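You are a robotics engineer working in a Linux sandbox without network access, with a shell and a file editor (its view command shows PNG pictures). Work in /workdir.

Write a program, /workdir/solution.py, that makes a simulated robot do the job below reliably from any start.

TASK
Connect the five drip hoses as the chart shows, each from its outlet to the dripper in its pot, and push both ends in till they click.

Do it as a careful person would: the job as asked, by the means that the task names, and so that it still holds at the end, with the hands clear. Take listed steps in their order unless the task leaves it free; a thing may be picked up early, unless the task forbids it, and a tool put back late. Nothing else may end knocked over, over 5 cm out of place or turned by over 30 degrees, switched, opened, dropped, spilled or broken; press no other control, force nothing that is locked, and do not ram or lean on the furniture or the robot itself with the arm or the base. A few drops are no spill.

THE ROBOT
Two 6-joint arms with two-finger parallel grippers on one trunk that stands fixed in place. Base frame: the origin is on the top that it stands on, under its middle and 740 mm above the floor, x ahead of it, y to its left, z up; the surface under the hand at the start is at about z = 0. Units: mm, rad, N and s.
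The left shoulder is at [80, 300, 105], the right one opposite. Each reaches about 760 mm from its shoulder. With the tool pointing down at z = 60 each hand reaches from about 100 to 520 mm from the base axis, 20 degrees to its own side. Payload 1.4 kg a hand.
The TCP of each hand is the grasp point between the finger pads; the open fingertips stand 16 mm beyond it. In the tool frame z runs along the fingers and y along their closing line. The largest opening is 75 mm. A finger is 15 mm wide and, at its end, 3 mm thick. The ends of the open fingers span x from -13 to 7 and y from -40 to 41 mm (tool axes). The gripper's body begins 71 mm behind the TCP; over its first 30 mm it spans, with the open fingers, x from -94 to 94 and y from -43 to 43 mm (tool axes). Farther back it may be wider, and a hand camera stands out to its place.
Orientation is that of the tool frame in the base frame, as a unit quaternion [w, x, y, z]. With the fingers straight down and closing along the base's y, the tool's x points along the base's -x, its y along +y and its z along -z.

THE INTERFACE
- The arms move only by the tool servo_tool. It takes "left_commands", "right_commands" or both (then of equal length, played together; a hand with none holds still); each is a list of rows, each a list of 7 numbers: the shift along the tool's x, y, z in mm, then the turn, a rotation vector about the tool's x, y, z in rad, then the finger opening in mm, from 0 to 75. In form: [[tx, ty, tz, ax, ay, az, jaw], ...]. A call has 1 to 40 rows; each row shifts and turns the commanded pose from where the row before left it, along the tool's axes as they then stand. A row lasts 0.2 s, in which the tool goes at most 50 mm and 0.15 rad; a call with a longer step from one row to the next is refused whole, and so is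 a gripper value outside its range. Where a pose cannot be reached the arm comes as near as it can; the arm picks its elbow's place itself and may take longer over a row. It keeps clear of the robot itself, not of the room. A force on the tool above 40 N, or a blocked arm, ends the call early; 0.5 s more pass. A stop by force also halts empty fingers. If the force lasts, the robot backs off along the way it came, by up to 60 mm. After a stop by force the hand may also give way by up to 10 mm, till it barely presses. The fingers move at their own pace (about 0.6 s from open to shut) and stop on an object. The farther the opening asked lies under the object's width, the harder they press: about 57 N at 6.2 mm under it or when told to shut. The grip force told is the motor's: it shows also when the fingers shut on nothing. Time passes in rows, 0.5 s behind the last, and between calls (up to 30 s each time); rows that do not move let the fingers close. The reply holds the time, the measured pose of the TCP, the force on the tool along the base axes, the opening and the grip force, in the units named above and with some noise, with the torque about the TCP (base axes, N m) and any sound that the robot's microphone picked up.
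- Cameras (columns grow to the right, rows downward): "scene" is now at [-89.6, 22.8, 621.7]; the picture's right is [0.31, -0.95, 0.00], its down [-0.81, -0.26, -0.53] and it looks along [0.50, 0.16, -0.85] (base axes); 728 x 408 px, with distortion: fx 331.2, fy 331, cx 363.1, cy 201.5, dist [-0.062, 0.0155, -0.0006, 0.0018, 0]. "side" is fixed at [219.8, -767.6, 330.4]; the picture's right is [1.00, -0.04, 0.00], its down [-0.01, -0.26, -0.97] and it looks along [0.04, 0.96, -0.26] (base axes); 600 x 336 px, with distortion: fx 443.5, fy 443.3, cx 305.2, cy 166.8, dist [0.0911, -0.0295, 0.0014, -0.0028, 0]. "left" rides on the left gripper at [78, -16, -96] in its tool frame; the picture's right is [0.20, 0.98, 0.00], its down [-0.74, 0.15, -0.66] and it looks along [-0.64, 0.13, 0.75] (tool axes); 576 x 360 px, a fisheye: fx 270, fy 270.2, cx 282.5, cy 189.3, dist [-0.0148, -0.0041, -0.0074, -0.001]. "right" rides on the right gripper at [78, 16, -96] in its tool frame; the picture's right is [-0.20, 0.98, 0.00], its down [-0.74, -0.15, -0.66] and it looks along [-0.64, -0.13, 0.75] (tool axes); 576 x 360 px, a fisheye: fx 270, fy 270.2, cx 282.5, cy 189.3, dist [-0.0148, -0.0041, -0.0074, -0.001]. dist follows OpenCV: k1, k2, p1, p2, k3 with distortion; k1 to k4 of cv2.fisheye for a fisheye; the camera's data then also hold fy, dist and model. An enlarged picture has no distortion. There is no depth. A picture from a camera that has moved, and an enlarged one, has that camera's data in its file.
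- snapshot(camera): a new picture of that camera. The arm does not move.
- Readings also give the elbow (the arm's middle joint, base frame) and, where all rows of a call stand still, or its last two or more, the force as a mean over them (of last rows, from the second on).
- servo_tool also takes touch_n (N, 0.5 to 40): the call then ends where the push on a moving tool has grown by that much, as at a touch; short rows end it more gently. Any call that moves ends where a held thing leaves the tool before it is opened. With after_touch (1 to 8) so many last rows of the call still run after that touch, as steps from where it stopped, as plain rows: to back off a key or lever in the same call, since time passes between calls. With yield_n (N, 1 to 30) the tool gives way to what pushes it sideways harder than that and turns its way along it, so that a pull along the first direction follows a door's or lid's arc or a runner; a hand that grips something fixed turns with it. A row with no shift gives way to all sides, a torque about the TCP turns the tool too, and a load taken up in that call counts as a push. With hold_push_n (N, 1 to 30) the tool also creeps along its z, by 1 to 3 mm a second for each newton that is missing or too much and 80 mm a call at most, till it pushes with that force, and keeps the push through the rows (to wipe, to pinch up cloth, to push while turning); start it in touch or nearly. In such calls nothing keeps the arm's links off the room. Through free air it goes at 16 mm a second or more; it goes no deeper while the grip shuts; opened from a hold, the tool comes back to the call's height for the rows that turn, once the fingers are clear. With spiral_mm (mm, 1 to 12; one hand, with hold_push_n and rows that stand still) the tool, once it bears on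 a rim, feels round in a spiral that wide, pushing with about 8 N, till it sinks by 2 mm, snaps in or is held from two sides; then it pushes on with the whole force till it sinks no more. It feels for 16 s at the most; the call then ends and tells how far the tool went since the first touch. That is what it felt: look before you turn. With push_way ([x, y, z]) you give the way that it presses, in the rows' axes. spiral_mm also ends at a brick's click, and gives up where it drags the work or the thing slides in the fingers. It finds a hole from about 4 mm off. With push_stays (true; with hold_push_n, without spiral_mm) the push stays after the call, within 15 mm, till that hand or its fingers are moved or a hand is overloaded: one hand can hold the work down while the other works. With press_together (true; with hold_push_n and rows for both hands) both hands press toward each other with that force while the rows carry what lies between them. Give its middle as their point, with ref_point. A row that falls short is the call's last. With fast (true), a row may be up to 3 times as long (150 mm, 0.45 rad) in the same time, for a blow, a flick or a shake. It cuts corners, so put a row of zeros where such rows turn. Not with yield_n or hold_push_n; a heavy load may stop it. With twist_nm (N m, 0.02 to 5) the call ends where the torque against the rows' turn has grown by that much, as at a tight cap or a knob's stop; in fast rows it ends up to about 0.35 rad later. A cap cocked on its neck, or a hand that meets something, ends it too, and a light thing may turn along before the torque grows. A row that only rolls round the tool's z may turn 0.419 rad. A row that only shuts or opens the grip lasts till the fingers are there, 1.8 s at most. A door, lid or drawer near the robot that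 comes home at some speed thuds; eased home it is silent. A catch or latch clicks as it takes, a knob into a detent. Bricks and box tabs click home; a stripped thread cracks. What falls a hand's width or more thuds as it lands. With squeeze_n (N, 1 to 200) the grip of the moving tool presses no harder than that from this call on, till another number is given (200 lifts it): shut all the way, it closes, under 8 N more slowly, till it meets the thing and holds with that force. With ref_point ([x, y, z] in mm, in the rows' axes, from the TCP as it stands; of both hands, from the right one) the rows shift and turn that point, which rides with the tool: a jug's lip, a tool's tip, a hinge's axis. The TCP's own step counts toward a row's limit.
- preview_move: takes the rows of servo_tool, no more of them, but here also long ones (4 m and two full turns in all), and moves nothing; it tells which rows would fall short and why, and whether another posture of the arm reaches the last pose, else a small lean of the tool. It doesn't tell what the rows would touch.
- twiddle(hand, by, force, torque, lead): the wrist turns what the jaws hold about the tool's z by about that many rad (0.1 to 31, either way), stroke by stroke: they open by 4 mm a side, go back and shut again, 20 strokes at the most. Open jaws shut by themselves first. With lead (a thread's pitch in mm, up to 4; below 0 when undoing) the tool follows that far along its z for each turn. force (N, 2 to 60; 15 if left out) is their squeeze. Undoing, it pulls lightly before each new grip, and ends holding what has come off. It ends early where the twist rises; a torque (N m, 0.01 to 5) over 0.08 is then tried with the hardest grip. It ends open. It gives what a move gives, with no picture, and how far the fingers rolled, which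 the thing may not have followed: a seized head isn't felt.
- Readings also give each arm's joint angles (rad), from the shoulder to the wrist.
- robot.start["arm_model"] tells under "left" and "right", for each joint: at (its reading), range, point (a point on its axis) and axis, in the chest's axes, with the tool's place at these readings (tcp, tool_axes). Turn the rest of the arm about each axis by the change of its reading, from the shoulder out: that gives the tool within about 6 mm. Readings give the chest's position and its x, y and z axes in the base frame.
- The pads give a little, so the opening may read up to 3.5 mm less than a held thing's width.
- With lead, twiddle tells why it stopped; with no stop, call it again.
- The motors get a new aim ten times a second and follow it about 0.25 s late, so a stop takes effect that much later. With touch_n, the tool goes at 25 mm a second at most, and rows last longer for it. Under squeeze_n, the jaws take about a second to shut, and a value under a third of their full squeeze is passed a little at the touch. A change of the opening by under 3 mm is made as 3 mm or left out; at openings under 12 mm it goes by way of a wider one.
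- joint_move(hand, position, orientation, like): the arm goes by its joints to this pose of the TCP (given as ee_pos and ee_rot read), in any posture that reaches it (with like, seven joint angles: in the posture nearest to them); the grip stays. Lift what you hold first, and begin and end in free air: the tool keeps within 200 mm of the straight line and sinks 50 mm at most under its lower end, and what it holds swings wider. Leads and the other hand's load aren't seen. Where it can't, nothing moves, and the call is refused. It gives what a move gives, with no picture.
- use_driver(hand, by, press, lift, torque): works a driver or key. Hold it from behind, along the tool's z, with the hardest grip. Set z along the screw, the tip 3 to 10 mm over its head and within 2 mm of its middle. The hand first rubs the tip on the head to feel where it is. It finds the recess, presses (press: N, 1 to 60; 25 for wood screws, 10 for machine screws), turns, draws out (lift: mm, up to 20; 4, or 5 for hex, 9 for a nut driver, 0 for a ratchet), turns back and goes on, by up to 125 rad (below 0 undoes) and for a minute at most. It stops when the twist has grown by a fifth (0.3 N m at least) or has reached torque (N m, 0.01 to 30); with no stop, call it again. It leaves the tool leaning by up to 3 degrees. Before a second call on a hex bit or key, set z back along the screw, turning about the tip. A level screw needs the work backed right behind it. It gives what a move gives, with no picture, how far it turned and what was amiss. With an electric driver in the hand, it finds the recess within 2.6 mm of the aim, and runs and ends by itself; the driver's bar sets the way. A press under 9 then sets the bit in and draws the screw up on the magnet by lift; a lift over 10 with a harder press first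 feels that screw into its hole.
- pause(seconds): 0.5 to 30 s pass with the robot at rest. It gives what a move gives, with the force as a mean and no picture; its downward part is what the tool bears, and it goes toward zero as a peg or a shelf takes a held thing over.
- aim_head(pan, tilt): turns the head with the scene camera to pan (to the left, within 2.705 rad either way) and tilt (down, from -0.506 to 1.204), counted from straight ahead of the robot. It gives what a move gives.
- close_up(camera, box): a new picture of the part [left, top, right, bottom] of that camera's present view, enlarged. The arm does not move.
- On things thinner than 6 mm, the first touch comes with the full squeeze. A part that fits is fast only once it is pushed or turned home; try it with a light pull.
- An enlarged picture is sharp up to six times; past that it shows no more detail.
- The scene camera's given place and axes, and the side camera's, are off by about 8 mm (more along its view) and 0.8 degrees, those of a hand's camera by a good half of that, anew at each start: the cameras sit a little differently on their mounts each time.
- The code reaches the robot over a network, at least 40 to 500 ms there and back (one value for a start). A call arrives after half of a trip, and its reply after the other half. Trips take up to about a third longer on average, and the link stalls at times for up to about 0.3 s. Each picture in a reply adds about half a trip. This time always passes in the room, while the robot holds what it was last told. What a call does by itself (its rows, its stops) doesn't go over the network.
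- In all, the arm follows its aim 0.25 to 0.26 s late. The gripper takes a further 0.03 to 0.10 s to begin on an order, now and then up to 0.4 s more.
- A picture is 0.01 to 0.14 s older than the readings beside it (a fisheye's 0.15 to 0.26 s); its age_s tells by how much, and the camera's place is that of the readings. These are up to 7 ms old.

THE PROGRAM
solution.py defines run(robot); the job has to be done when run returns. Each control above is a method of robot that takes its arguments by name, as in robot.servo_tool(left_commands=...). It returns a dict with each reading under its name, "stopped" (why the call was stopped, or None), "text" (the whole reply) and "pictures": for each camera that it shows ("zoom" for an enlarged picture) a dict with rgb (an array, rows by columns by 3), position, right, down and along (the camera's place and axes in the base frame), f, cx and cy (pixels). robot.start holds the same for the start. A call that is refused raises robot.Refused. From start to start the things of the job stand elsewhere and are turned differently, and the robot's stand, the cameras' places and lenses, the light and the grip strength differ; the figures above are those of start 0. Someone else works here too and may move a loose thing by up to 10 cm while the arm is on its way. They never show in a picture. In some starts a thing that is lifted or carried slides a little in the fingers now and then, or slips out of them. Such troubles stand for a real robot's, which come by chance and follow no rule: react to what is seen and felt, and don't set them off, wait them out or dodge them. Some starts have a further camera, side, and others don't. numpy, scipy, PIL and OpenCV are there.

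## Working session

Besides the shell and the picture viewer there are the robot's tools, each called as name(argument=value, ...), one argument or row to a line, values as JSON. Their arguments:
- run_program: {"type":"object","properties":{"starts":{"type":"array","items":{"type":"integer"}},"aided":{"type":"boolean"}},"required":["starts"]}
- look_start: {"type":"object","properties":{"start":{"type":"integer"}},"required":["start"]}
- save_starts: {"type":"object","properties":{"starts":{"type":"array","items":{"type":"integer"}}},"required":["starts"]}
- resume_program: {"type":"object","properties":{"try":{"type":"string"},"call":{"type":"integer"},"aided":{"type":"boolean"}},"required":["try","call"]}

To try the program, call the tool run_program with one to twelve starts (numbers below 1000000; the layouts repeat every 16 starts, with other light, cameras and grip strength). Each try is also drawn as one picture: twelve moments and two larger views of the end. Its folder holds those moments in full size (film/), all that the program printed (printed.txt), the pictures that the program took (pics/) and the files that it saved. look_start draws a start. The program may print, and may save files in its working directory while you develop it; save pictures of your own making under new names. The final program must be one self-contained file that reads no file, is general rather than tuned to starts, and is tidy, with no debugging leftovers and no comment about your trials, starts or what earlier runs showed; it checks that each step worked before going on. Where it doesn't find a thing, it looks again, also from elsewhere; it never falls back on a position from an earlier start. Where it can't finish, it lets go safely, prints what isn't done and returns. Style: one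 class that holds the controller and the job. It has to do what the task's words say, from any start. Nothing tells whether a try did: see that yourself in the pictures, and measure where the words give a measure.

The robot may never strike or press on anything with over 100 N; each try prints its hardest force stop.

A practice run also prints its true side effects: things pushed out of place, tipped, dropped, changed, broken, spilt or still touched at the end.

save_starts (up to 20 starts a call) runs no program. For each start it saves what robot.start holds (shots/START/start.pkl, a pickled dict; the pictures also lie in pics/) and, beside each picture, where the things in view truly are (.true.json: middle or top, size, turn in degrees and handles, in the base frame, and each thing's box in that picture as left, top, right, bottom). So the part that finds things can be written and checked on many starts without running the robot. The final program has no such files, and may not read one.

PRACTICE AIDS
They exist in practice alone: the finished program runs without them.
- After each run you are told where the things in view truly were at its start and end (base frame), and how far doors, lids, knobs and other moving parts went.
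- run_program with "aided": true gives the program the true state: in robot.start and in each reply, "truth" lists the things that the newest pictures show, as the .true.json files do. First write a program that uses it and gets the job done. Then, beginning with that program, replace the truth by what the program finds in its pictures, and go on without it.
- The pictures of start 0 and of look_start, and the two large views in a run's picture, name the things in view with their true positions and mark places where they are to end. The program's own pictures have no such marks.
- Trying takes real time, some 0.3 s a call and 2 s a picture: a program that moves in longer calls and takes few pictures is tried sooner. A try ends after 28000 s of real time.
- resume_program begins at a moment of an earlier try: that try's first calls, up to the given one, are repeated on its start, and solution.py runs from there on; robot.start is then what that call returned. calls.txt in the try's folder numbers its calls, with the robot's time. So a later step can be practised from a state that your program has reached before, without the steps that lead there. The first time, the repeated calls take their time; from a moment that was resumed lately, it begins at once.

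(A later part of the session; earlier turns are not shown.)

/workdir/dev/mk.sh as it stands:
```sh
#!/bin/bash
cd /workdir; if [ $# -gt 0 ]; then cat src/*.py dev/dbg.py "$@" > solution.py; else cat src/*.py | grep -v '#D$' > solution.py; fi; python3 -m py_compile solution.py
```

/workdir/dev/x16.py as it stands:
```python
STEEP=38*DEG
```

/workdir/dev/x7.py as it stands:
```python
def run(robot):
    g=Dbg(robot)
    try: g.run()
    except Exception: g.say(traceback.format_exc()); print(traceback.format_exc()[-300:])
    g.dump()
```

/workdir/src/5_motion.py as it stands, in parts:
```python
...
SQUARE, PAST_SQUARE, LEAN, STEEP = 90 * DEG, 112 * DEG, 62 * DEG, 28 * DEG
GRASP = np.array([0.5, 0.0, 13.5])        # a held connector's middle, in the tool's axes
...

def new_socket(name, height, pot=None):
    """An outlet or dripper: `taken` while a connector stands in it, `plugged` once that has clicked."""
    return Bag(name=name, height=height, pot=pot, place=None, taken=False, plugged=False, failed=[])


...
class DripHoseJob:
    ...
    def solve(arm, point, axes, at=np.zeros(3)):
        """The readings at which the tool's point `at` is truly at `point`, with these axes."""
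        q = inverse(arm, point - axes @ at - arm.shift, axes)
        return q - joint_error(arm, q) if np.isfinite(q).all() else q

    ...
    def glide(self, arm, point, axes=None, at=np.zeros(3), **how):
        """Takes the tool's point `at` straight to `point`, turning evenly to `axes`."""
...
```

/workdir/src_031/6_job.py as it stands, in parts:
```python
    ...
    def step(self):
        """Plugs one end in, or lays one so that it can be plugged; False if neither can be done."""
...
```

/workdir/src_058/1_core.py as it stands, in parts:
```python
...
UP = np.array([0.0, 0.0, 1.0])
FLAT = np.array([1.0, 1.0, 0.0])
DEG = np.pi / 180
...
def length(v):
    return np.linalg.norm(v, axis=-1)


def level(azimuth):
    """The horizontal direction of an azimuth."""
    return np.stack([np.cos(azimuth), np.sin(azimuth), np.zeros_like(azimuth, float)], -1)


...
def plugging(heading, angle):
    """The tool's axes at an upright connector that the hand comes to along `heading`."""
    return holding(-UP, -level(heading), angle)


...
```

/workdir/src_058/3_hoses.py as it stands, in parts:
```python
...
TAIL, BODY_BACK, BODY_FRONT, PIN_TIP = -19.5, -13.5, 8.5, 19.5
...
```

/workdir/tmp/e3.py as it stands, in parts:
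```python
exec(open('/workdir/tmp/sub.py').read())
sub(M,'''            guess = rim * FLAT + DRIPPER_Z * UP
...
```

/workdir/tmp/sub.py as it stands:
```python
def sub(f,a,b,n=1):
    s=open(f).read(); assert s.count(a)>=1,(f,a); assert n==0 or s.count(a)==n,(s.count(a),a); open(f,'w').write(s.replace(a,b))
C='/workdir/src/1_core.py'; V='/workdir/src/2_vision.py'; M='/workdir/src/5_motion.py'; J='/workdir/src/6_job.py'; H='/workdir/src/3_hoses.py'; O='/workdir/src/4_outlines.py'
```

```bash
cd /workdir && cat src/6_job.py
```

```text
    def scan(self, closely=False):
        """Maps the table with the head, or also with the hands, and finds the connectors on it."""
        self.find_manifold()
        grids = [grid_round(np.array([270, 245.5 * side, BODY_RADIUS]), (230, 245), 1.0)
                 for side in (-1, 1)]
        views = [self.look(self.head, [(x, side * y, 0) for x in (40, 480) for y in (-20, 470)])
                 for side in (-1, 1)]
        halves = [tint_maps(view, grid, self.bodies()) for view, grid in zip(views, grids)]
        self.grid = np.hstack(grids)
        self.maps = {name: np.hstack([half[name] for half in halves]) for name in TINTS}
        layers = [self.maps, *(self.overfly() if closely else ())]
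        for hose in self.hoses:
            found = []
            for maps in layers:
                for end in find_ends(maps, self.grid, hose.colour):
                    end.hemmed = clutter(maps, self.grid, end, 22) > 30 or self.is_walled(end)
                    end.free = not end.hemmed and bool(self.grips(hose, end, 0))
                    found.append(end)
            found = distinct(found)
            if sum(end.score > SURE for end in found) > len(unplugged(hose)):
                self.check_sockets(hose.sockets)
            hose.ends = found[:len(unplugged(hose))]
            hose.pieces = find_pieces(self.maps, self.grid, hose.colour) if unplugged(hose) else []
            if not hose.is_clear:
                hose.snag = self.find_snag(hose)
                hose.is_clear = hose.snag is None
                self.say('NOTE snag', hose.colour, hose.snag) if hose.snag is not None else 0  #D
        for hose in self.hoses:
            hose.rank = self.rank(hose)
            self.say(hose.colour, hose.rank, [(*np.int32(e.middle[:2]).tolist(), round(e.azimuth / DEG), round(float(e.score), 2), int(clutter(self.maps, self.grid, e, 22))) for e in hose.ends])  #D

    def is_walled(self, thing):
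        """Whether a finger beside this connector or piece would come down on the manifold or a pot."""
        place, ahead = thing.middle * FLAT + UP, level(thing.azimuth)
        beside = np.cross(UP, ahead) * (thing.width / 2 + 12)
        balls = [(*place + along * ahead + side * beside, 0) for along in (-9, 9) for side in (-1, 1)]
        return self.clearance(np.array(balls)) < 0

    def rank(self, hose):
        """How late to begin a hose: those beside a snagged one come first, then that, then the topmost."""
        if hose.snag is not None:
            return -1000
        is_in_the_way = any(lies_near(hose, other.snag, 55) for other in self.hoses if other.snag is not None)
        is_lying = len(unplugged(hose)) == 2 and hose.ends
        return (covered(self.maps, self.grid, hose.ends) if is_lying else 0) - 2000 * is_in_the_way

    def find_snag(self, hose):
        """The place from which this hose runs deepest in under the manifold, or None."""
        snags = {}
        for piece in hose.pieces if len(unplugged(hose)) == 2 else ():
            own, *ahead = self.from_manifold(piece.middle + np.outer((0, -45, 45), level(piece.azimuth)))
            for along, back, _ in ahead:
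                if abs(along) < 137 and -30 < back < 15 and own[1] < 15:
                    snags[back] = piece.middle
        return snags[max(snags)] if snags else None

    def overfly(self):
        """Maps of the table as the hand cameras see it from above."""
        for arm in self.arms:
            for x, y, heading in SEARCH_POSES:
                q = inverse(arm, np.array([x, arm.side * y, 120.0]), plugging(arm.side * heading * DEG, 0.1))
                if self.room(arm, q, 75, wide=True) > 10:
                    self.travel(arm, q, jaw=75, rest=1)
                    yield tint_maps(self.look(arm), self.grid, self.bodies())
            self.park(arm)

    def check_sockets(self, sockets):
        """Takes a socket for unplugged again if the head sees the ring round its hole."""
        for socket in sockets:
            if socket.plugged:
                view = self.look(self.head, socket.place + 50 * CUBE)
                self.say('ring', socket.name, '%.2f' % find_ring(view, socket.place, 8)[1])  #D
                if find_ring(view, socket.place, 8)[1] > 0.7:
                    print(f"The hose has come out of {socket.name}.")
                    socket.plugged = False

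    # ------------------------------------------------------------------ choosing the next step

    def leeway(self, arm, middle, azimuth, angle):
        """The mm of room and reach that the hand has to spare to take what lies there at this angle."""
        spare = np.inf
        for rise, jaw in ((0, JAW), (HOVER, WIDE_JAW)):
            q = self.solve(arm, middle + rise * UP, picking(azimuth, angle), GRASP)
            spare = min(spare, 200 * (joint_room(arm, q) - 0.05), self.room(arm, q, jaw, tips=False))
        return spare

    def best_heading(self, arm, socket):
        """The heading along which this arm best plugs into the socket, or None."""
        others = [other.place for other in self.sockets() if other.taken and other is not socket]
        costs = {}
        for heading in np.arange(-70, 71, 10) * DEG:
            poses = [self.solve(arm, socket.place + (PIN_TIP + gap) * UP - back * level(heading),
                                plugging(heading, angle), GRASP)
                     for gap, back, angle in ((65, 35, LEAN), (-7, 0, LEAN), (-7, 0, STEEP), (28, 45, STEEP))]
            if min(joint_room(arm, q) for q in poses) < 0.08:
                continue
            room = min(self.room(arm, q, 12, tips=False, without=socket) for q in poses)
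            sight = socket.place - np.outer(np.arange(20, 160, 5), level(heading))
            beside = min((length((sight - place) * FLAT).min() for place in others), default=30)
            failures = sum(name == arm.name and abs(heading - tried) < 0.3 for name, tried in socket.failed)
            if room > 2:
                own = min(self.own_room(arm, q, arm_shape(arm, q, 12)) for q in poses[:2])
                costs[heading] = (abs(heading + arm.side * 0.2) + 0.08 * max(10 - room, 0) + 0.5 * failures
                                  + 0.04 * max(55 - own, 0) + 0.04 * max(22 - beside, 0))
        return min(costs, key=costs.get, default=None)

    def ways_to(self, sockets):
        """Each arm that can work at one of these sockets, with the socket and a heading."""
        ways = [(arm, socket, self.best_heading(arm, socket)) for socket in sockets for arm in self.arms]
        return [way for way in ways if way[2] is not None]

    @staticmethod
    def is_awkward(hose, end, angle, daring):
        """Whether to leave a connector be for now: it was missed there, or it isn't free.

        One that is hemmed in is by turns drawn out by its hose and picked out from straight above.
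        """
        hemmed = end.hemmed * (2 if angle == LEAN else hose.draws % 2 == 0)
        return max(misses(hose, end, angle), hemmed, hose.snag is not None and hose.lifts < 3) > daring

    def next_plug(self, hoses, daring):
        """The best step that plugs an end in as things lie, or None."""
        options = []
        for hose in hoses:
            ways = self.ways_to(unplugged(hose))
            takes = [(None, *way) for way in ways if way[1].taken]
            takes = takes or [(end, *way) for end in hose.ends for way in ways
                              if self.leeway(way[0], end.middle, end.azimuth, LEAN) > LEAST_LEEWAY[daring]]
            for end, arm, socket, heading in takes:
                is_first = end and len(unplugged(hose)) == 2
                if end and self.is_awkward(hose, end, LEAN, daring):
                    continue
                if is_first and not (daring or hose.draws > 2 or any(
                        other.free for other in hose.ends if other is not end)):
                    continue                           # the other end is easier to get out beforehand
                cost = (2 * hose.setbacks + sum(name == arm.name for name, _ in socket.failed)
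                        + max(length((socket.place - arm.base) * FLAT) - 420, 0) / 100)
                if is_first:
                    drag = max((length(other.middle - socket.place) - 340
                                for other in hose.ends if other is not end), default=100)
                    follows = [other for other, _, second, _ in takes
                               if other is not end and second is not socket]
                    cost += (1.5 + 1.5 * bool(socket.pot) + 2 * (not follows) + max(drag, 0) / 200
                             + any(other.hemmed for other in follows) - end.middle[0] / 1000)
                options.append(Bag(cost=cost, hose=hose, arm=arm, act=self.plug, daring=daring,
                                   thing=end, socket=socket, heading=heading))
        return min(options, key=lambda option: option.cost, default=None)

    def grips(self, hose, thing, daring):
        """The ways to take this from above, the best first; after each miss another comes first."""
        grips = [Bag(arm=arm, flip=flip, angle=angle,
                     spare=self.leeway(arm, thing.middle, thing.azimuth + flip, angle))
                 for arm in self.arms for flip in (0, np.pi) for angle in (SQUARE, PAST_SQUARE)]
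        grips = [grip for grip in grips if grip.spare > LEAST_LEEWAY[daring]]
        grips.sort(key=lambda grip: length(thing.middle - grip.arm.base) / 100 - min(grip.spare, 15)
                   + 3 * (grip.angle != SQUARE))
        first = misses(hose, thing, SQUARE) % max(len(grips), 1)
        return grips[first:] + grips[:first]

    def moving(self, hose, thing, grips, place, azimuth, daring):
        """The step that lays a connector or piece there, by the first of the grips that can; or None."""
        for grip in grips:
            if self.leeway(grip.arm, place, azimuth + grip.flip, grip.angle) > 10:
                return Bag(act=self.move, hose=hose, thing=thing, place=place, azimuth=azimuth,
                           daring=daring, **vars(grip))
        return None

    def free_space(self, hose, places, azimuths):
        """How far from all else the ends of this one would lie in these poses."""
        litter = np.max([self.maps[name] for name in CHART_BARS if name != hose.colour], 0)
        bare = np.uint8(blur(litter, 1.5) < 0.5)
        for corners in self.bodies():
            cv2.fillConvexPoly(bare, cv2.convexHull(np.int32((corners - self.grid[0, 0])[:, [1, 0]])), 0)
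        free = cv2.distanceTransform(bare, cv2.DIST_L2, 5)
        return laid_on(free, *(places - self.grid[0, 0]).T[:2], azimuths, [10, -10, -30], [0] * 3).min(1)

    def spots(self, hose, end):
        """Places and azimuths to lay this connector at, the best first."""
        fixed = fixed_ends(hose)
        others = [other.middle for other in hose.ends if other is not end]
        root = (fixed + others + [end.middle - HOSE_LENGTH * level(end.azimuth)])[0] * FLAT
        places = np.repeat(self.grid[70:340:15, 110:-110:15].reshape(-1, 3), 5, 0)
        bends = np.resize([0, -0.4, 0.4, -0.8, 0.8], len(places))
        azimuths, span = azimuth_of((places - root).T) + bends, length(places - root)
        costs = (length(places - end.middle) / 150 + 2 * abs(bends)
                 + 0.2 * np.maximum(32 - self.free_space(hose, places, azimuths), 0)
                 + abs(span - (TETHER - 25 if fixed else HOSE_LENGTH) + 20 * len(hose.laid)) / 60
                 + 3 * sum(length(places - place) < 40 for place in hose.laid))
        usable = [i for i in np.argsort(costs) if span[i] < TETHER or not fixed]
        return [(places[i], azimuths[i]) for i in usable[:500]]

    def next_move(self, hoses, daring):
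        """A step that lays a connector where it can be taken for plugging, or None."""
        for hose in movable(hoses, daring):
            arms = {arm.name: arm for arm, _, _ in self.ways_to(unplugged(hose))}.values()
            for end in hose.ends:
                is_ready = not self.is_awkward(hose, end, LEAN, daring) and any(
                    self.leeway(arm, end.middle, end.azimuth, LEAN) > LEAST_LEEWAY[daring] for arm in arms)
                if is_ready or self.is_awkward(hose, end, SQUARE, daring):
                    continue
                grips = self.grips(hose, end, daring)
                for place, azimuth in self.spots(hose, end) if grips else ():
                    is_handy = any(all(self.leeway(arm, place, azimuth + off, LEAN) > 7
                                       for off in (0, -0.3, 0.3)) for arm in arms)
                    step = is_handy and self.moving(hose, end, grips, place, azimuth, daring)
                    if step:
                        return step
        return None

    def handles(self, hose):
        """Pieces to draw this hose by, each turned to the place of what is to come free."""
        if hose.snag is not None:
            for piece in sorted(hose.pieces, key=lambda piece: abs(length(piece.middle - hose.snag) - 55)):
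                piece.azimuth += np.pi * (level(piece.azimuth) @ (hose.snag - piece.middle) < 0)
                yield piece, hose.snag
        elif hose.pieces:
            free = [end for end in hose.ends if end.free]
            roots = fixed_ends(hose) or [thing.middle for thing in free or hose.ends or hose.pieces]
            lying = [piece for piece in hose.pieces
                     if not fixed_ends(hose) or self.from_manifold(piece.middle)[1] < -35]
            for piece in traced(lying, roots[hose.draws % len(roots)])[::-1]:
                yield piece, piece.middle + np.clip(HOSE_LENGTH - piece.run, 50, 150) * level(piece.azimuth)

    def draws(self, hose, daring):
        """The steps that would draw this hose into the open by a piece of it, the best first."""
        fixed = fixed_ends(hose)
        places = self.grid[90:250:15, 260:-260:15].reshape(-1, 3)
        for piece, stuck in self.handles(hose):
            if (clutter(self.maps, self.grid, piece, 9) > 8 or misses(hose, piece, SQUARE) > daring
                    or self.is_walled(piece)
                    or any(lies_near(other, piece.middle, 13) for other in self.hoses if other is not hose)
                    or any(length(piece.middle - end.middle) < 35 for end in hose.ends)):
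                continue
            beyond = length(stuck - piece.middle)
            trailing, drawn = azimuth_of((stuck - places).T), length(places - stuck) - beyond
            if hose.snag is None:
                free = self.free_space(hose, places + beyond * level(trailing), trailing)
                costs = abs(drawn - 120) / 30 + 0.15 * np.maximum(30 - free, 0)
            else:                                      # half along the hose, half toward the robot
                costs = abs(drawn - 90) / 30 + 3 * abs(trailing - azimuth_of(stuck - piece.middle) / 2)
            usable = [i for i in np.argsort(costs) if drawn[i] > 40
                      and all(length(places[i] - place) < piece.run for place in fixed)]
< truncated lines 243-335 >
...    self.travel(arm, self.solve(arm, place + approach + 35 * UP, axes, GRASP), pace=0.7)
        arm.way_out = [60 * UP]
        self.glide(arm, place + 12 * UP, axes, GRASP, pace=0.6)
        self.lower(arm, GRASP, BODY_RADIUS - 1)
        arm.held = None
        self.grip(arm, JAW)

    def move(self, step):
        """Lays a connector or piece elsewhere, the last stretch so that what trails lies straight."""
        arm, azimuth, is_piece = step.arm, step.azimuth + step.flip, step.thing.width == HOSE_WIDTH
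        step.hose.setbacks += 0.3
        step.hose.draws += is_piece or step.thing.hemmed
        self.take_up(step, step.angle, step.flip)
        step.hose.laid.append(step.place)
        approach = level(step.azimuth) * (40 if is_piece else -50)
        if self.leeway(arm, step.place + approach, azimuth, step.angle) < 2:
            approach = np.zeros(3)
        self.lay_down(arm, step.place, picking(azimuth, step.angle), approach)

    def free(self, step):
        """Draws a hose out from under the manifold while the other hand lifts that by an outlet."""
        arm, outlet, heading = step.lift
        step.hose.lifts += 1
        self.come_to(arm, outlet, heading)
        hold = outlet.place - 6 * UP
        self.glide(arm, hold + 16 * UP, plugging(heading, STEEP), GRASP, pace=0.6, rest=1)
        arm.way_out = [40 * UP, 80 * UP - 80 * level(heading)]
        self.trim(arm, GRASP, hold, 1.2)
        self.lower(arm, GRASP, hold[2])
        self.note(arm, 'hold', hold)  #D
        if self.grip(arm, 0) < SOCKET_RADIUS:
            raise RuntimeError(f"{outlet.name} was missed")
        resting, (place, axes) = self.joints(arm), self.pose(arm)
        try:
            for force in np.arange(6, 27, 2):
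                self.press(arm, self.solve(arm, place + 18 * UP, axes), GRASP, [force * UP])
                self.note(arm, 'lifting %d' % force, place + axes @ GRASP)  #D
                if self.pose(arm)[0][2] > place[2] + 14:
                    break
            if self.pose(arm)[0][2] < place[2] + 10 or self.opening(arm) < SOCKET_RADIUS:
                raise RuntimeError("the manifold could not be lifted")
            self.tag = 'lift'; self.look(self.head, hold + (120, 250, 0) * CUBE)  #D
            arm.stay = arm_shape(arm, self.joints(arm), JAW)
            self.move(step)
            self.note(arm, 'drawn', place + axes @ GRASP); self.tag = 'lift'; self.look(self.head, hold + (120, 250, 0) * CUBE)  #D
        finally:
            self.press(arm, resting, GRASP, np.outer(np.linspace(force, 0, 8), UP))
            self.note(arm, 'set down', place + axes @ GRASP)  #D

    # ------------------------------------------------------------------ plugging in

    def sight_pin(self, arm, view):
        """Finds the held pin anew in a close-up, and tells whether it showed.

        Distances along the view come from sizes and are less sure, so they are averaged.
        """
        self.check_grip(arm)
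        held, (place, axes) = arm.held, self.pose(arm)
        tip, pin = place + axes @ held.tip, axes @ held.pin
        for slid in (0, 7, -6):
            across, along, way, score = fit_pin(view, tip + slid * pin, pin)
            self.say('pin', slid, across @ axes, along @ axes, '%.2f' % score)  #D
            if score > (0.42 if slid else 0.33):
                anew = slid or not held.seen or length(across) > 0.8
                held.tip = held.tip + (slid * pin + across + along * (1 if anew else 0.3)) @ axes
                held.pin, held.seen = way @ axes, True
                return True
        return False

    def sight_socket(self, view, socket, first):
        """Corrects the socket's place by this close-up, and tells whether it showed."""
        if first:
            place, score = find_socket(view, socket.place, socket.height)
        else:
            across, along, score = fit_socket(view, socket.place, socket.height)
            place = socket.place + across + 0.6 * along
        self.say('socket', place - socket.place, '%.2f' % score)  #D
        if score > 0.3:
            socket.place = place
        return score > 0.3

    def sight(self, arm, socket, first=False):
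        """Finds the held pin and the socket under it anew, and tells whether the socket showed."""
        place, axes = self.pose(arm)
        view = self.look(arm, np.vstack([place + axes @ (arm.held.tip - 4 * arm.held.pin) + 14 * CUBE,
                                         socket.place - 7 * UP + (20 if first else 14) * CUBE]))
        self.sight_pin(arm, view)
        return self.sight_socket(view, socket, first)

    def bring(self, arm, socket, heading):
        """Brings the held pin upright over the socket, and finds them both there."""
        held, axes, ahead = arm.held, plugging(heading, LEAN), level(heading)
        held.pin, held.seen = np.array([np.sin(LEAN), 0, np.cos(LEAN)]), False
        held.tip = GRASP + PIN_TIP * held.pin
        place, now = self.pose(arm)
        self.tag = 'hand'  #D
        if not self.sight_pin(arm, self.look(arm, place + now @ held.tip + 17 * CUBE)):
            raise RuntimeError("its pin is not to be seen in the fingers")
        if (held.tip - GRASP) @ held.pin < PIN_TIP - 8.5:
            raise RuntimeError("it is held too near its pin")
        self.tag = 'set'  #D
        self.travel(arm, self.solve(arm, socket.place + 65 * UP - 35 * ahead, axes, held.tip))
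        self.check_grip(arm)
        arm.way_out = [25 * UP, 140 * UP - 30 * ahead, 140 * UP - 110 * ahead]     # clear of the plants
        for height, aside in ((40, 0), (28, 14), (28, -14)):
            place = socket.place + height * UP + aside * np.cross(UP, ahead)
            self.glide(arm, place, axes, held.tip, pace=0.6, rest=1)
            if self.sight(arm, socket, first=True):
                return
        raise RuntimeError(f"{socket.name} is not to be seen")

    def set_in(self, arm, socket, heading):
        """Sets the held pin into the mouth of the socket, where it stands by itself."""
        held = arm.held
        for beyond in (-0.5, -0.5, -2.0, 1.0, -0.5, -3.5, 2.5, -0.5):
            self.glide(arm, socket.place + 10 * UP, plugging(heading, LEAN), held.tip, pace=0.4, rest=1)
            for _ in range(3):
                self.sight(arm, socket)
                aim = socket.place + beyond * level(heading)
                miss = length(self.landing(arm, self.joints(arm), held.tip, aim[2])[0] - aim)
                self.trim(arm, held.tip, aim)
                if miss < 2.0:
                    break
            self.lower(arm, held.tip, socket.place[2] - 3)
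            self.note(arm, 'lowered', socket.place, held.tip)  #D
            depth = self.work_in(arm, socket)
            if 1.2 < depth < 2.5:
                depth = self.work_in(arm, socket)
            if depth > 1.9:
                socket.taken = True
                return
        raise RuntimeError(f"its pin did not go into {socket.name}")

    def work_in(self, arm, socket):
        """Circles on the socket, first lightly and then pressing; gives how deep the pin has sunk."""
        light = [size * level(i * np.pi / 4) - 3 * UP for i, size in enumerate(np.linspace(0.8, 1.8, 14))]
        firm = [1.5 * level(i * np.pi / 3) - 9 * UP for i in range(6)]
        self.press(arm, self.joints(arm), arm.held.tip, [*light, -6 * UP, *firm, -10 * UP, -10 * UP])
        self.relax(arm)
        place, axes = self.pose(arm)
        self.note(arm, 'worked', socket.place, arm.held.tip)  #D
        return (socket.place - place - axes @ arm.held.tip)[2]

    def come_to(self, arm, socket, heading):
        """Brings the open hand before a connector that stands in its socket."""
        place = socket.place + (PIN_TIP + 28) * UP - 45 * level(heading)
        self.travel(arm, self.solve(arm, place, plugging(heading, STEEP), GRASP), jaw=JAW + 6, rest=1)
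        self.tag = 'again'  #D
        if not self.sight_socket(self.look(arm, socket.place - 5 * UP + 20 * CUBE), socket, True):
            raise RuntimeError(f"{socket.name} is not to be seen")

    def push_home(self, step):
        """Grips the standing connector more from above, and pushes till it clicks.

        It leans a little as the hose pulls it and only goes home straight, so each push
        holds it at another lean.
        """
        arm, socket, ahead, clicks = step.arm, step.socket, level(step.heading), self.clicks
        self.glide(arm, socket.place + PIN_TIP * UP, plugging(step.heading, STEEP), GRASP, pace=0.6)
        self.note(arm, 'pivoted', socket.place + PIN_TIP * UP); self.tag = 'pivot'; self.look(arm, socket.place + 24 * CUBE); self.say('tilt', self.true(arm, False))  #D
        if self.grip(arm, 0) < 9:
            socket.taken = bool(step.thing)            # one that was just set in gets a second try
            raise RuntimeError(f"it was missed in {socket.name}")
        place, axes = self.pose(arm)
        mouth = place + axes @ GRASP - PIN_TIP * UP
        at = (mouth - place) @ axes
        for force, back, aside in PUSHES:
            leaning = turn((aside * ahead - back * np.cross(UP, ahead)) * DEG) @ axes
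            q = self.solve(arm, mouth, leaning, at)
            if joint_room(arm, q) > 0.03:
                self.press(arm, q, at, [-push * UP for push in (force, force, force, min(force, 18))])
            self.note(arm, 'push %d %g %g %s' % (force, back, aside, self.true(arm, force > 30)), mouth, at)  #D
            if self.clicks > clicks:
                return
            if self.opening(arm) < 9:
                break
        raise RuntimeError(f"it did not click into {socket.name}")

    def plug(self, step):
        """Takes an end and sets it into its socket, unless it stands there, and clicks it in."""
        arm, socket, heading, clicks = step.arm, step.socket, step.heading, self.clicks
        if step.thing:
            self.take_up(step, LEAN)
        socket.failed.append((arm.name, heading))
        if step.thing:
            self.bring(arm, socket, heading)
            self.set_in(arm, socket, heading)
            arm.held = None
            self.grip(arm, JAW + 2)
        else:
            self.come_to(arm, socket, heading)
        arm.way_out = [28 * UP - 45 * level(heading), 70 * UP - 110 * level(heading)]
        if self.clicks == clicks:
            self.push_home(step)
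        socket.plugged = True
        for hose in self.hoses:
            hose.laid, hose.misses = [], hose.misses if hose is step.hose else []

    def lay_back(self, arm):
        self.back_off(arm)
        self.lay_down(arm, arm.held.place, arm.held.axes)

    def withdraw(self, arm):
        """Leaves the work: lays back what the hand holds, opens, backs away and parks."""
        self.relax(arm)
        if arm.held and self.opening(arm) > arm.held.least:
            any(self.attempt("Laying back", self.lay_back, arm) for _ in range(2))
        arm.held = None
        self.grip(arm, JAW + 2)
        self.back_off(arm)
        self.park(arm)

    def clear_away(self):
        """Withdraws both arms, one that stays at the manifold last; tells whether they are parked."""
        for arm in 3 * sorted(self.arms, key=lambda arm: arm.stay is not None):
            if not arm.parked:
                self.attempt("Backing away", self.withdraw, arm)
        return all(arm.parked for arm in self.arms)

    # ------------------------------------------------------------------ the job

    def turns(self):
        """Groups of hoses in the order in which to look for a step, each with how daring it may be.

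        A hose that is begun gets finished, and the topmost come next: else they loop round each other.
        """
        left = [hose for hose in self.hoses if unplugged(hose)]
        begun = [hose for hose in left if hose.setbacks < 2 and any(socket.taken for socket in hose.sockets)]
        waiting = [hose for hose in left if all(hose is not other for other in begun)]
        topmost = begun + [hose for hose in waiting if all(hose.rank <= other.rank + 1 for other in waiting)]
        return [(begun, 0), (topmost, 0), (topmost, 1), *((left, i) for i in range(len(LEAST_LEEWAY)))]

    def next_step(self):
        """Looks at the table and chooses what to do; None if nothing more can be done."""
        self.tag = 'table'  #D
        self.scan()
        looked_closely = False
        for hoses, daring in self.turns():
            step = self.next_freeing(hoses, daring) or self.next_plug(hoses, daring)
            if step and step.act == self.plug and step.socket.pot:
                self.find_pots([step.socket.pot])
                step = self.next_plug(hoses, daring)
            step = step or self.next_move(hoses, daring)
            if not (step or looked_closely) and any(len(hose.ends) < len(unplugged(hose)) for hose in hoses):
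                self.tag = 'fly'  #D
                self.scan(closely=True)
                looked_closely = True
                step = self.next_plug(hoses, daring) or self.next_move(hoses, daring)
            step = step or self.next_draw(hoses, daring)
            if step:
                return step
        return None

    def attempt(self, what, act, *arguments):
        """Does something that may fail, and tells whether it worked."""
        try:
            act(*arguments)
            return True
        except (RuntimeError, self.robot.Refused) as trouble:
            print(f"{what}: {trouble}.")
            self.say('FAIL', what, trouble)  #D
            return False

    def connect_all(self):
        for _ in range(40):
            self.dump()  #D
            if all(socket.plugged for socket in self.sockets()):
                self.tag = 'check'  #D
                self.check_sockets(self.sockets())
                if all(socket.plugged for socket in self.sockets()):
                    return
            step = self.next_step()
            if not step:
                return
            self.say('==', step.hose.colour, step.arm.name, *(('PLUG', step.socket.name, step.thing and step.thing.middle, round(step.heading / DEG)) if hasattr(step, 'socket') else ('MOVE', step.thing.middle, step.thing.width, step.place, round(step.azimuth / DEG))))  #D
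            if not self.attempt(f"The {step.hose.colour} hose", step.act, step):
                step.hose.setbacks += 1
            if not self.clear_away():
                return

    def run(self):
        if self.attempt("Looking round", self.survey):
            self.attempt("Connecting", self.connect_all)
        self.clear_away()
        self.tag = 'end'; self.look(self.head, self.manifold.place + (60, 0, 70) + (130, 300, 70) * CUBE)  #D
        if not self.hoses:
            print("Not done: no hose is connected.")
        for hose in self.hoses:
            for socket in unplugged(hose):
                print(f"Not done: the {hose.colour} hose is not clicked into {socket.name}.")


def run(robot):
    DripHoseJob(robot).run()
```

```bash
cd /workdir && sed -n 225,330p src/5_motion.py
```

```text
            legs = [length(np.linspace(*leg, 20) - self.joints(arm)).min() for leg in zip(way, way[1:])]
            self.follow(arm, way[np.argmin(legs)::-1], pace=0.6)
            raise
        if off > 12:
            self.tie(arm, goal)

    def route(self, arm, start, goal):
        """The readings to go through from `start` to `goal`, so as to keep clearest of everything."""
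        outs, ins = ([(self.hazard(arm, q, via), via) for via in retreats(arm, q)] for q in (start, goal))
        pairs = [(out + into, first, last) for out, first in outs for into, last in ins]
        least, way = np.inf, None
        for hazard, first, last in sorted(pairs, key=lambda pair: pair[0]):
            hazard += self.hazard(arm, first, last) if hazard < least else 0
            if hazard < least:
                least, way = hazard, [start, first, last, goal]
        return way

    def hazard(self, arm, first, last):
        """The length of the way between two readings, each mm weighed by what the arm may meet there."""
        span = length((last - first) * (350, 350, 300, 200, 150, 80))
        weights = []
        for q in np.linspace(first, last, 2 * int(span / 50) + 3)[1::2]:
            balls = arm_shape(arm, q, arm.jaw)
            tip, hard = balls[0, :3], min(self.clearance(balls), self.own_room(arm, q, balls))
            weight = 1 + max(30 - hard, 0) ** 2 / 2 + max(20 - self.clearance(balls, wide=True), 0)
            if self.manifold:                          # plugged hoses loop anywhere behind its front
                back = self.from_manifold(balls[:, :3])[:, 1]
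                weight += max((np.minimum(back + 60, LOOP_Z - balls[:, 2]) + balls[:, 3]).max(), 0) / 2
            weight += sum(max(120 - length(tip - place), 0) for place in self.catches)
            if arm.held:                               # the hose is neither hoisted nor pulled taut
                stretch = max((length(tip - place) for place in arm.held.fixed), default=0)
                weight += max(tip[2] - 190, 0) + 5 * max(stretch - 0.85 * arm.held.run, 0)
            weights.append(weight)
        return span * np.mean(weights)

    def strayed(self, arm, q):
        """How far the tool is from where it would be at q, with 0.1 rad counting as 20 mm."""
        (place, axes), (goal, turned) = self.pose(arm), self.pose(arm, q)
        return max(length(goal - place), 200 * length(turn_vector(axes.T @ turned)))

    def tie(self, arm, q):
        """Sets the command outright to q, close by: the rows only ever shift it, so it may stray."""
        place, axes = forward(arm, q)[:2]
        try:
            self.reply = self.robot.joint_move(
                hand=arm.name, position=place.tolist(), like=np.insert(q, 2, 0).tolist(),
                orientation=np.roll(Rotation.from_matrix(axes).as_quat(), 1).tolist())
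            arm.command, arm.is_astray = q, False
        except self.robot.Refused:
            arm.command = self.joints(arm)

    def landing(self, arm, q, at, z):
        """Where the tool's point `at` gets to height z by the shoulder alone, and the readings there."""
        q = q.copy()
        for _ in range(3):
            place, axes, joints, directions = truly(arm, q)
            point = place + axes @ at
            q[1] += (z - point[2]) / np.cross(directions[1], point - joints[1])[2]
        return point, q

    def trim(self, arm, at, goal, within=0.6):
        """Turns the wrist till the shoulder alone would land the tool's point `at` on `goal`.

        The big joints stick and slip by several millimetres, so they rest in the meantime.
        """
        for _ in range(6):
            q = self.joints(arm)
            point, landed = self.landing(arm, q, at, goal[2])
            miss = (goal - point)[:2]
            if length(miss) < within:
                return
            effects = []
            for nudge in np.eye(6)[3:] * 0.01:
                moved, other = self.landing(arm, q + nudge, at, goal[2])
                effects.append([*(moved - point)[:2] * 100, (other - landed)[1] * 3000])
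            terms = np.vstack([np.transpose(effects), np.diag([10.0, 10.0, 12.0])])
            change = np.r_[0, 0, 0, np.linalg.lstsq(terms, np.r_[miss, np.zeros(4)], rcond=None)[0]]
            way = np.sign(change) * (abs(change) > 0.0012)
            lead = way * np.maximum(way * (arm.command - q), 0.8 * FRICTION)
            self.command(arm, [np.where(way != 0, q + lead + 0.8 * change, arm.command)])

    def lower(self, arm, at, z):
        """Lets the tool's point `at` down to height z by the shoulder alone."""
        q = self.joints(arm)
        self.command(arm, [q])
        self.command(arm, [self.landing(arm, q, at, z)[1] + FRICTION * np.eye(6)[1]], pace=0.15)

    def press(self, arm, q, at, forces):
        """Applies these forces in turn with the tool's point `at`, which rests at the readings q."""
        path = [q + joint_load(arm, q, force, at) / STIFFNESS for force in forces]
        self.command(arm, path, pace=0.6, may_stop=True)

    def relax(self, arm):
        """Takes all push off the joints."""
        self.command(arm, [self.joints(arm)], pace=0.6)

    def grip(self, arm, jaw):
        """Opens or shuts the fingers where they are, and gives their opening."""
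        for _ in range(3):                             # a thing that rolls in the fingers stops the call
            self.command(arm, [arm.command], jaw=jaw, rest=2 if jaw > PINCH else 4, may_stop=True)
            if not self.reply["stopped"]:
                break
        return self.opening(arm)

    def back_off(self, arm):
        """Takes the hand out of the work along its way out, as far as the joints allow."""
```

```bash
cd /workdir && sed -n 238,338p src/6_job.py; cat tmp/t23.py; grep -n STEEP src/*.py dev/*.py
```

```text
                costs = abs(drawn - 120) / 30 + 0.15 * np.maximum(30 - free, 0)
            else:                                      # half along the hose, half toward the robot
                costs = abs(drawn - 90) / 30 + 3 * abs(trailing - azimuth_of(stuck - piece.middle) / 2)
            usable = [i for i in np.argsort(costs) if drawn[i] > 40
                      and all(length(places[i] - place) < piece.run for place in fixed)]
            for i, grip in itertools.product(usable[:60], self.grips(hose, piece, daring)):
                step = self.moving(hose, piece, [grip], places[i], trailing[i], 1)
                if step:
                    yield step

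    def next_draw(self, hoses, daring):
        """A step that draws a hose into the open where it is hemmed in or hidden, or None."""
        return next((step for hose in movable(hoses, daring) if hose.snag is None
                     for step in self.draws(hose, daring)), None)

    def next_freeing(self, hoses, daring):
        """A step that gets a hose out from under the manifold, with a hand to lift that, or None."""
        for hose in movable(hoses, daring):
            if hose.snag is not None and hose.lifts < 3:
                lifts = sorted(self.ways_to(self.outlets), key=lambda way: length(way[1].place - hose.snag))
                for step in self.draws(hose, daring):
                    for arm, outlet, heading in lifts:
                        if arm is not step.arm and self.fits_beside(step, arm, outlet, heading):
                            step.act, step.lift = self.free, (arm, outlet, heading)
                            return step
        return None

    def fits_beside(self, step, arm, outlet, heading):
        """Whether there is room for the step while the other arm holds this outlet."""
        arm.stay = arm_shape(arm, self.solve(arm, outlet.place, plugging(heading, STEEP), GRASP), JAW)
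        spare = min(self.leeway(step.arm, step.thing.middle, step.thing.azimuth + step.flip, step.angle),
                    self.leeway(step.arm, step.place, step.azimuth + step.flip, step.angle))
        arm.stay = None
        return spare > LEAST_LEEWAY[step.daring]

    # ------------------------------------------------------------------ picking up and laying down

    def hover(self, step, angle, flip):
        """Finds the step's connector or piece anew from just above it; tells also if it is hemmed in."""
        arm, thing, is_piece = step.arm, step.thing, step.thing.width == HOSE_WIDTH
        for _ in range(3):
            q = self.solve(arm, thing.middle + HOVER * UP, picking(thing.azimuth + flip, angle), GRASP)
            self.travel(arm, q, jaw=WIDE_JAW, rest=1)
            grid = grid_round(thing.middle, 60, 1.0)
            self.tag = 'pick'  #D
            maps = tint_maps(self.look(arm), grid, self.bodies())
            found = [other for other in (find_pieces if is_piece else find_ends)(maps, grid, thing.colour)
                     if other.score > SURE
                     or (thing.score > SURE and length(other.middle - thing.middle) < 10)]
            if is_piece:
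                found = [piece for piece in found if not self.is_walled(piece)
                         and clutter(maps, grid, piece, 9, halo=()) < 25] or found
            if not found:
                raise RuntimeError("it is not where it was seen")
            last, thing = thing, min(found, key=lambda other: length(other.middle - thing.middle))
            if is_piece:
                thing.azimuth += np.pi * (np.cos(thing.azimuth - last.azimuth) < 0)
            self.say('seen', thing.middle - last.middle, '%.1f %.2f' % ((thing.azimuth - last.azimuth) / DEG, thing.score), 'clutter', clutter(maps, grid, thing, 22, ()))  #D
            if self.leeway(arm, thing.middle, thing.azimuth + flip, angle) < LEAST_LEEWAY[step.daring] - 4:
                raise RuntimeError("there is no room to take it")
            if length(thing.middle - last.middle) < 10 and np.cos(thing.azimuth - last.azimuth) > 0.98:
                break
        return thing, is_piece or clutter(maps, grid, thing, 22, halo=()) > 30 or self.is_walled(thing)

    def take_up(self, step, angle, flip=0.0):
        """Takes the step's lying connector or piece of hose, with the fingers at this angle to it."""
        arm, hose = step.arm, step.hose
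        hose.misses.append((step.thing.middle, angle))
        thing, is_hemmed = self.hover(step, angle, flip)
        if is_hemmed and angle == LEAN and not step.daring:
            raise RuntimeError("something lies against it")
        axes = picking(thing.azimuth + flip, angle)
        self.check_reach(arm, self.solve(arm, thing.middle - 4 * UP, axes, GRASP))
        arm.way_out = [50 * UP]
        jaw, within = (NARROW_JAW, 0.7) if is_hemmed else (JAW, 1.2)
        self.glide(arm, thing.middle + 14 * UP, axes, GRASP, jaw=jaw, pace=0.5, rest=1)
        self.trim(arm, GRASP, thing.middle, within)
        self.lower(arm, GRASP, -2.5 if angle == SQUARE else 1.0 if angle == LEAN else 0.0)
        self.note(arm, 'down', thing.middle)  #D
        shut = PINCH if thing.width == HOSE_WIDTH else 0.0
        width = self.grip(arm, shut)
        self.note(arm, 'shut %s' % self.reply[arm.name + '_grasp_force'], thing.middle)  #D
        if not -2.5 < width - thing.width < (0.6 if angle == LEAN else 2.5):
            raise RuntimeError("it was not taken cleanly")
        arm.held = Bag(place=thing.middle, axes=axes, least=shut + (width - shut) / 3,
                       run=step.thing.run, fixed=fixed_ends(hose))
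        self.back_off(arm)
        self.check_grip(arm)
        hose.misses.pop()

    def check_grip(self, arm):
        if self.opening(arm) < arm.held.least:
            arm.held = None
            raise RuntimeError(f"it slipped out of the {arm.name} hand")

    def lay_down(self, arm, place, axes, approach=np.zeros(3)):
        """Lays what the hand holds on the table, coming from `approach` off the place."""
        self.travel(arm, self.solve(arm, place + approach + 35 * UP, axes, GRASP), pace=0.7)
        arm.way_out = [60 * UP]
        self.glide(arm, place + 12 * UP, axes, GRASP, pace=0.6)
        self.lower(arm, GRASP, BODY_RADIUS - 1)
exec(open('/workdir/tmp/lib.py').read())
import copy
seen={}
for r in sorted(glob.glob('/workdir/runs/0[56][0-9]_*')):
    k=int(r.split('start')[1])%16
    try: S=pickle.load(open(r+'/state.pkl','rb'))
    except Exception: continue
    if S['manifold'] is not None and len(S['pots'])==5: seen[k]=S
for k,S in sorted(seen.items()):
    m=S['manifold']; print(k,m.place[:2].round(),round(azimuth_of(m.axes[:,1])/DEG),'chart',round(S['chart_x']-m.place[0]),[tuple(np.int32(p.dripper.place-m.place)[:2].tolist()) for p in S['pots'].values()])
rng=np.random.default_rng(0); bad=0; N=0; single=0
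for k,S in sorted(seen.items()):
    for x,y in ((305,-100),(305,100),(305,0),(450,-100),(450,0),(450,100),(380,100),(380,-100)):
        g=job_of(copy.deepcopy(S)); d=np.array([x,y,0])-g.manifold.place
        g.manifold.place=g.manifold.place+d; g.chart_x+=d[0]
        for p in g.pots.values(): p.middle=p.middle+d
        for s in g.sockets(): s.place=s.place+d; s.failed=[]; s.taken=s.plugged=True
        for s in g.sockets():
            s.taken=False; w=g.ways_to([s]); s.taken=True; N+=1; single+=len(w)==1
            if not w: bad+=1; print('NO WAY',k,(x,y),s.name,s.place.round())
print(N,bad,single)
src/5_motion.py:14:SQUARE, PAST_SQUARE, LEAN, STEEP = 90 * DEG, 112 * DEG, 62 * DEG, 28 * DEG
src/6_job.py:94:                     for gap, back, angle in ((65, 35, LEAN), (-7, 0, LEAN), (-7, 0, STEEP), (28, 45, STEEP))]
src/6_job.py:267:        arm.stay = arm_shape(arm, self.solve(arm, outlet.place, plugging(heading, STEEP), GRASP), JAW)
src/6_job.py:360:        self.glide(arm, hold + 16 * UP, plugging(heading, STEEP), GRASP, pace=0.6, rest=1)
src/6_job.py:481:        self.travel(arm, self.solve(arm, place, plugging(heading, STEEP), GRASP), jaw=JAW + 6, rest=1)
src/6_job.py:493:        self.glide(arm, socket.place + PIN_TIP * UP, plugging(step.heading, STEEP), GRASP, pace=0.6)
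dev/x15.py:6:            s.glide(step.arm, step.socket.place + PIN_TIP * UP, plugging(step.heading, STEEP), GRASP, pace=0.6)
dev/x16.py:1:STEEP=38*DEG
```

```bash
cd /workdir && cp -r src src_061 && cat > tmp/e1.py <<'EOF'
exec(open('/workdir/tmp/sub.py').read())
sub(M,'''def new_socket(name, height, pot=None):''','''def pushing(arm, socket, heading):
    """The tool's axes to push a connector home.  To reach a far socket, the fingers point out more."""
    beyond = np.clip(length((socket.place - arm.base) * FLAT) - 520, 0, 60)
    return plugging(heading, STEEP + 0.2 * beyond * DEG)


def new_socket(name, height, pot=None):''')
sub(J,'''            poses = [self.solve(arm, socket.place + (PIN_TIP + gap) * UP - back * level(heading),
                                plugging(heading, angle), GRASP)
                     for gap, back, angle in ((65, 35, LEAN), (-7, 0, LEAN), (-7, 0, STEEP), (28, 45, STEEP))]
''','''            lean, steep = plugging(heading, LEAN), pushing(arm, socket, heading)
            poses = [self.solve(arm, socket.place + (PIN_TIP + gap) * UP - back * level(heading), axes, GRASP)
                     for gap, back, axes in ((65, 35, lean), (-7, 0, lean), (-7, 0, steep), (28, 45, steep))]
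''')
sub(J,'self.solve(arm, outlet.place, plugging(heading, STEEP), GRASP)','self.solve(arm, outlet.place, pushing(arm, outlet, heading), GRASP)')
sub(J,'self.glide(arm, hold + 16 * UP, plugging(heading, STEEP), GRASP','self.glide(arm, hold + 16 * UP, pushing(arm, outlet, heading), GRASP')
sub(J,'self.solve(arm, place, plugging(heading, STEEP), GRASP)','self.solve(arm, place, pushing(arm, socket, heading), GRASP)')
sub(J,'PIN_TIP * UP, plugging(step.heading, STEEP), GRASP','PIN_TIP * UP, pushing(arm, socket, step.heading), GRASP')
EOF
python3 tmp/e1.py && grep -n "STEEP\|pushing(" src/*.py && awk 'length>110 && !/#D$/' src/*.py; cat tmp/lib.py | head -40; dev/mk.sh dev/x7.py; time python3 tmp/t23.py
```

```text
src/5_motion.py:14:SQUARE, PAST_SQUARE, LEAN, STEEP = 90 * DEG, 112 * DEG, 62 * DEG, 28 * DEG
src/5_motion.py:69:def pushing(arm, socket, heading):
src/5_motion.py:72:    return plugging(heading, STEEP + 0.2 * beyond * DEG)
src/6_job.py:92:            lean, steep = plugging(heading, LEAN), pushing(arm, socket, heading)
src/6_job.py:267:        arm.stay = arm_shape(arm, self.solve(arm, outlet.place, pushing(arm, outlet, heading), GRASP), JAW)
src/6_job.py:360:        self.glide(arm, hold + 16 * UP, pushing(arm, outlet, heading), GRASP, pace=0.6, rest=1)
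src/6_job.py:481:        self.travel(arm, self.solve(arm, place, pushing(arm, socket, heading), GRASP), jaw=JAW + 6, rest=1)
src/6_job.py:493:        self.glide(arm, socket.place + PIN_TIP * UP, pushing(arm, socket, step.heading), GRASP, pace=0.6)
import glob,json,pickle,sys,time
exec(compile(''.join(open(f).read() for f in sorted(glob.glob('/workdir/src/*.py'))),'SRC','exec'))
np.set_printoptions(precision=2,suppress=True,linewidth=170)
def lv(path):
    p=json.load(open(path[:-4]+'.json')); p['rgb']=cv2.imread(path)[...,::-1]; return view_of(p)
def bgr(v): return np.clip(getattr(v,'rgb',v),0,255).astype(np.uint8)[...,::-1].copy()
def mark(im,p,c=(0,0,255),s=9):
    for u in np.reshape(p,(-1,2)): cv2.drawMarker(im,tuple(int(round(x)) for x in u),c,0,s)
def sheet(ims,cols,out='/workdir/tmp/a.png',scale=1):
    h=max(i.shape[0] for i in ims); w=max(i.shape[1] for i in ims); M=np.zeros((-(-len(ims)//cols)*h,cols*w,3),np.uint8)
    for k,i in enumerate(ims): M[k//cols*h:,k%cols*w:][:i.shape[0],:i.shape[1]]=i
    cv2.imwrite(out,cv2.resize(M,None,fx=scale,fy=scale,interpolation=cv2.INTER_AREA if scale<1 else cv2.INTER_LINEAR))
import os
def load_run(d):
    S=pickle.load(open(d+'/state.pkl','rb'))
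    fs=sorted([f for f in glob.glob(d+'/pics/*.png') if '/000_' not in f],key=lambda f:int(os.path.basename(f).split('_')[0]))
    js=[json.load(open(f[:-4]+'.json')) for f in fs]; k=0
    for s in S['shots']:
        while not(np.allclose(js[k]['position'],s['raw']['place'],atol=.11) and abs(js[k]['f']-s['raw']['focal'][0])<.2 and abs(js[k]['cx']-s['raw']['centre'][0])<.2): k+=1
        s['file']=fs[k]; k+=1
    return S
def shot(S,n): return [s for s in S['shots'] if s['n']==n][0]
def sv(s): return Bag(**{**s['raw'],'place':s['place'],'axes':s['axes'],'rgb':cv2.imread(s['file'])[...,::-1].astype(np.float32)})
def job_of(S):
    class R_: pass
    r=R_(); r.start=pickle.load(open('/workdir/shots/0/start.pkl','rb')); g=DripHoseJob(r)
    for a,b in zip(g.arms,S['arms']): vars(a).update(b); a.stay=None; a.held=None
    g.head.mount=S['head']; g.manifold=S['manifold']; g.pots=S['pots']; g.hoses=S['hoses']; g.white=S['white']; g.chart_x=S['chart_x']; g.outlets=[h.sockets[0] for h in g.hoses]; return g
def true_ends(T):
    out=[]
    for t in T:
        if t['name'].endswith('connector'):
            col=t['name'].split()[0]; hs=[x for x in T if x['name']==col+' drip hose']; cc=np.array(t['centre'])
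            if not hs: continue
            e=min(hs[0]['corners'],key=lambda k:np.linalg.norm(k-cc)); dd=unit((cc-e)*FLAT); a=np.radians(t['yaw'])
            out.append((col,cc,max([level(a+k*np.pi/2) for k in range(4)],key=lambda v:v@dd)))
    return out
RUNS=['019_start4','020_start17','020_start18','020_start53','020_start90','020_start109','020_start126','022_start35','023_start71','023_start144','023_start156']
0 [373.  77.] -3 chart 175 [(14, 265), (71, -130), (74, 122), (82, 7), (18, -253)]
1 [420. -39.] -2 chart 164 [(37, 270), (66, -107), (72, 144), (64, 14), (58, -234)]
2 [323.  69.] -2 chart 180 [(43, 274), (61, -121), (84, 143), (70, 8), (74, -246)]
3 [424. -82.] 3 chart 170 [(26, 273), (76, -118), (76, 134), (76, 6), (32, -254)]
4 [427. -15.] 2 chart 172 [(22, 261), (71, -136), (74, 111), (74, -16), (30, -257)]
5 [437. -43.] -1 chart 175 [(19, 263), (66, -109), (71, 131), (66, 15), (9, -230)]
6 [418. -24.] 2 chart 183 [(22, 270), (75, -149), (86, 133), (73, 16), (18, -266)]
7 [407. -80.] -4 chart 189 [(54, 271), (80, -129), (94, 120), (77, -5), (5, -251)]
8 [421.  23.] 4 chart 182 [(-6, 268), (75, -141), (91, 120), (79, 5), (59, -260)]
9 [415. -13.] 2 chart 183 [(38, 268), (71, -135), (86, 130), (77, -6), (34, -259)]
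10 [320.  34.] 2 chart 176 [(-9, 271), (80, -134), (74, 109), (73, -7), (28, -263)]
11 [403.  79.] 0 chart 175 [(39, 257), (80, -112), (66, 134), (78, 12), (62, -254)]
12 [382.  74.] 1 chart 178 [(0, 256), (74, -119), (88, 120), (76, -5), (75, -243)]
13 [372. -18.] 2 chart 188 [(25, 245), (86, -127), (84, 106), (78, -8), (18, -253)]
14 [423.  26.] 0 chart 171 [(6, 256), (81, -121), (62, 115), (65, -3), (73, -260)]
15 [418.  31.] -1 chart 186 [(85, 251), (79, -135), (85, 134), (84, -2), (24, -265)]
1280 0 379
real	1m44.913s
user	1m44.749s
sys	0m0.176s
```

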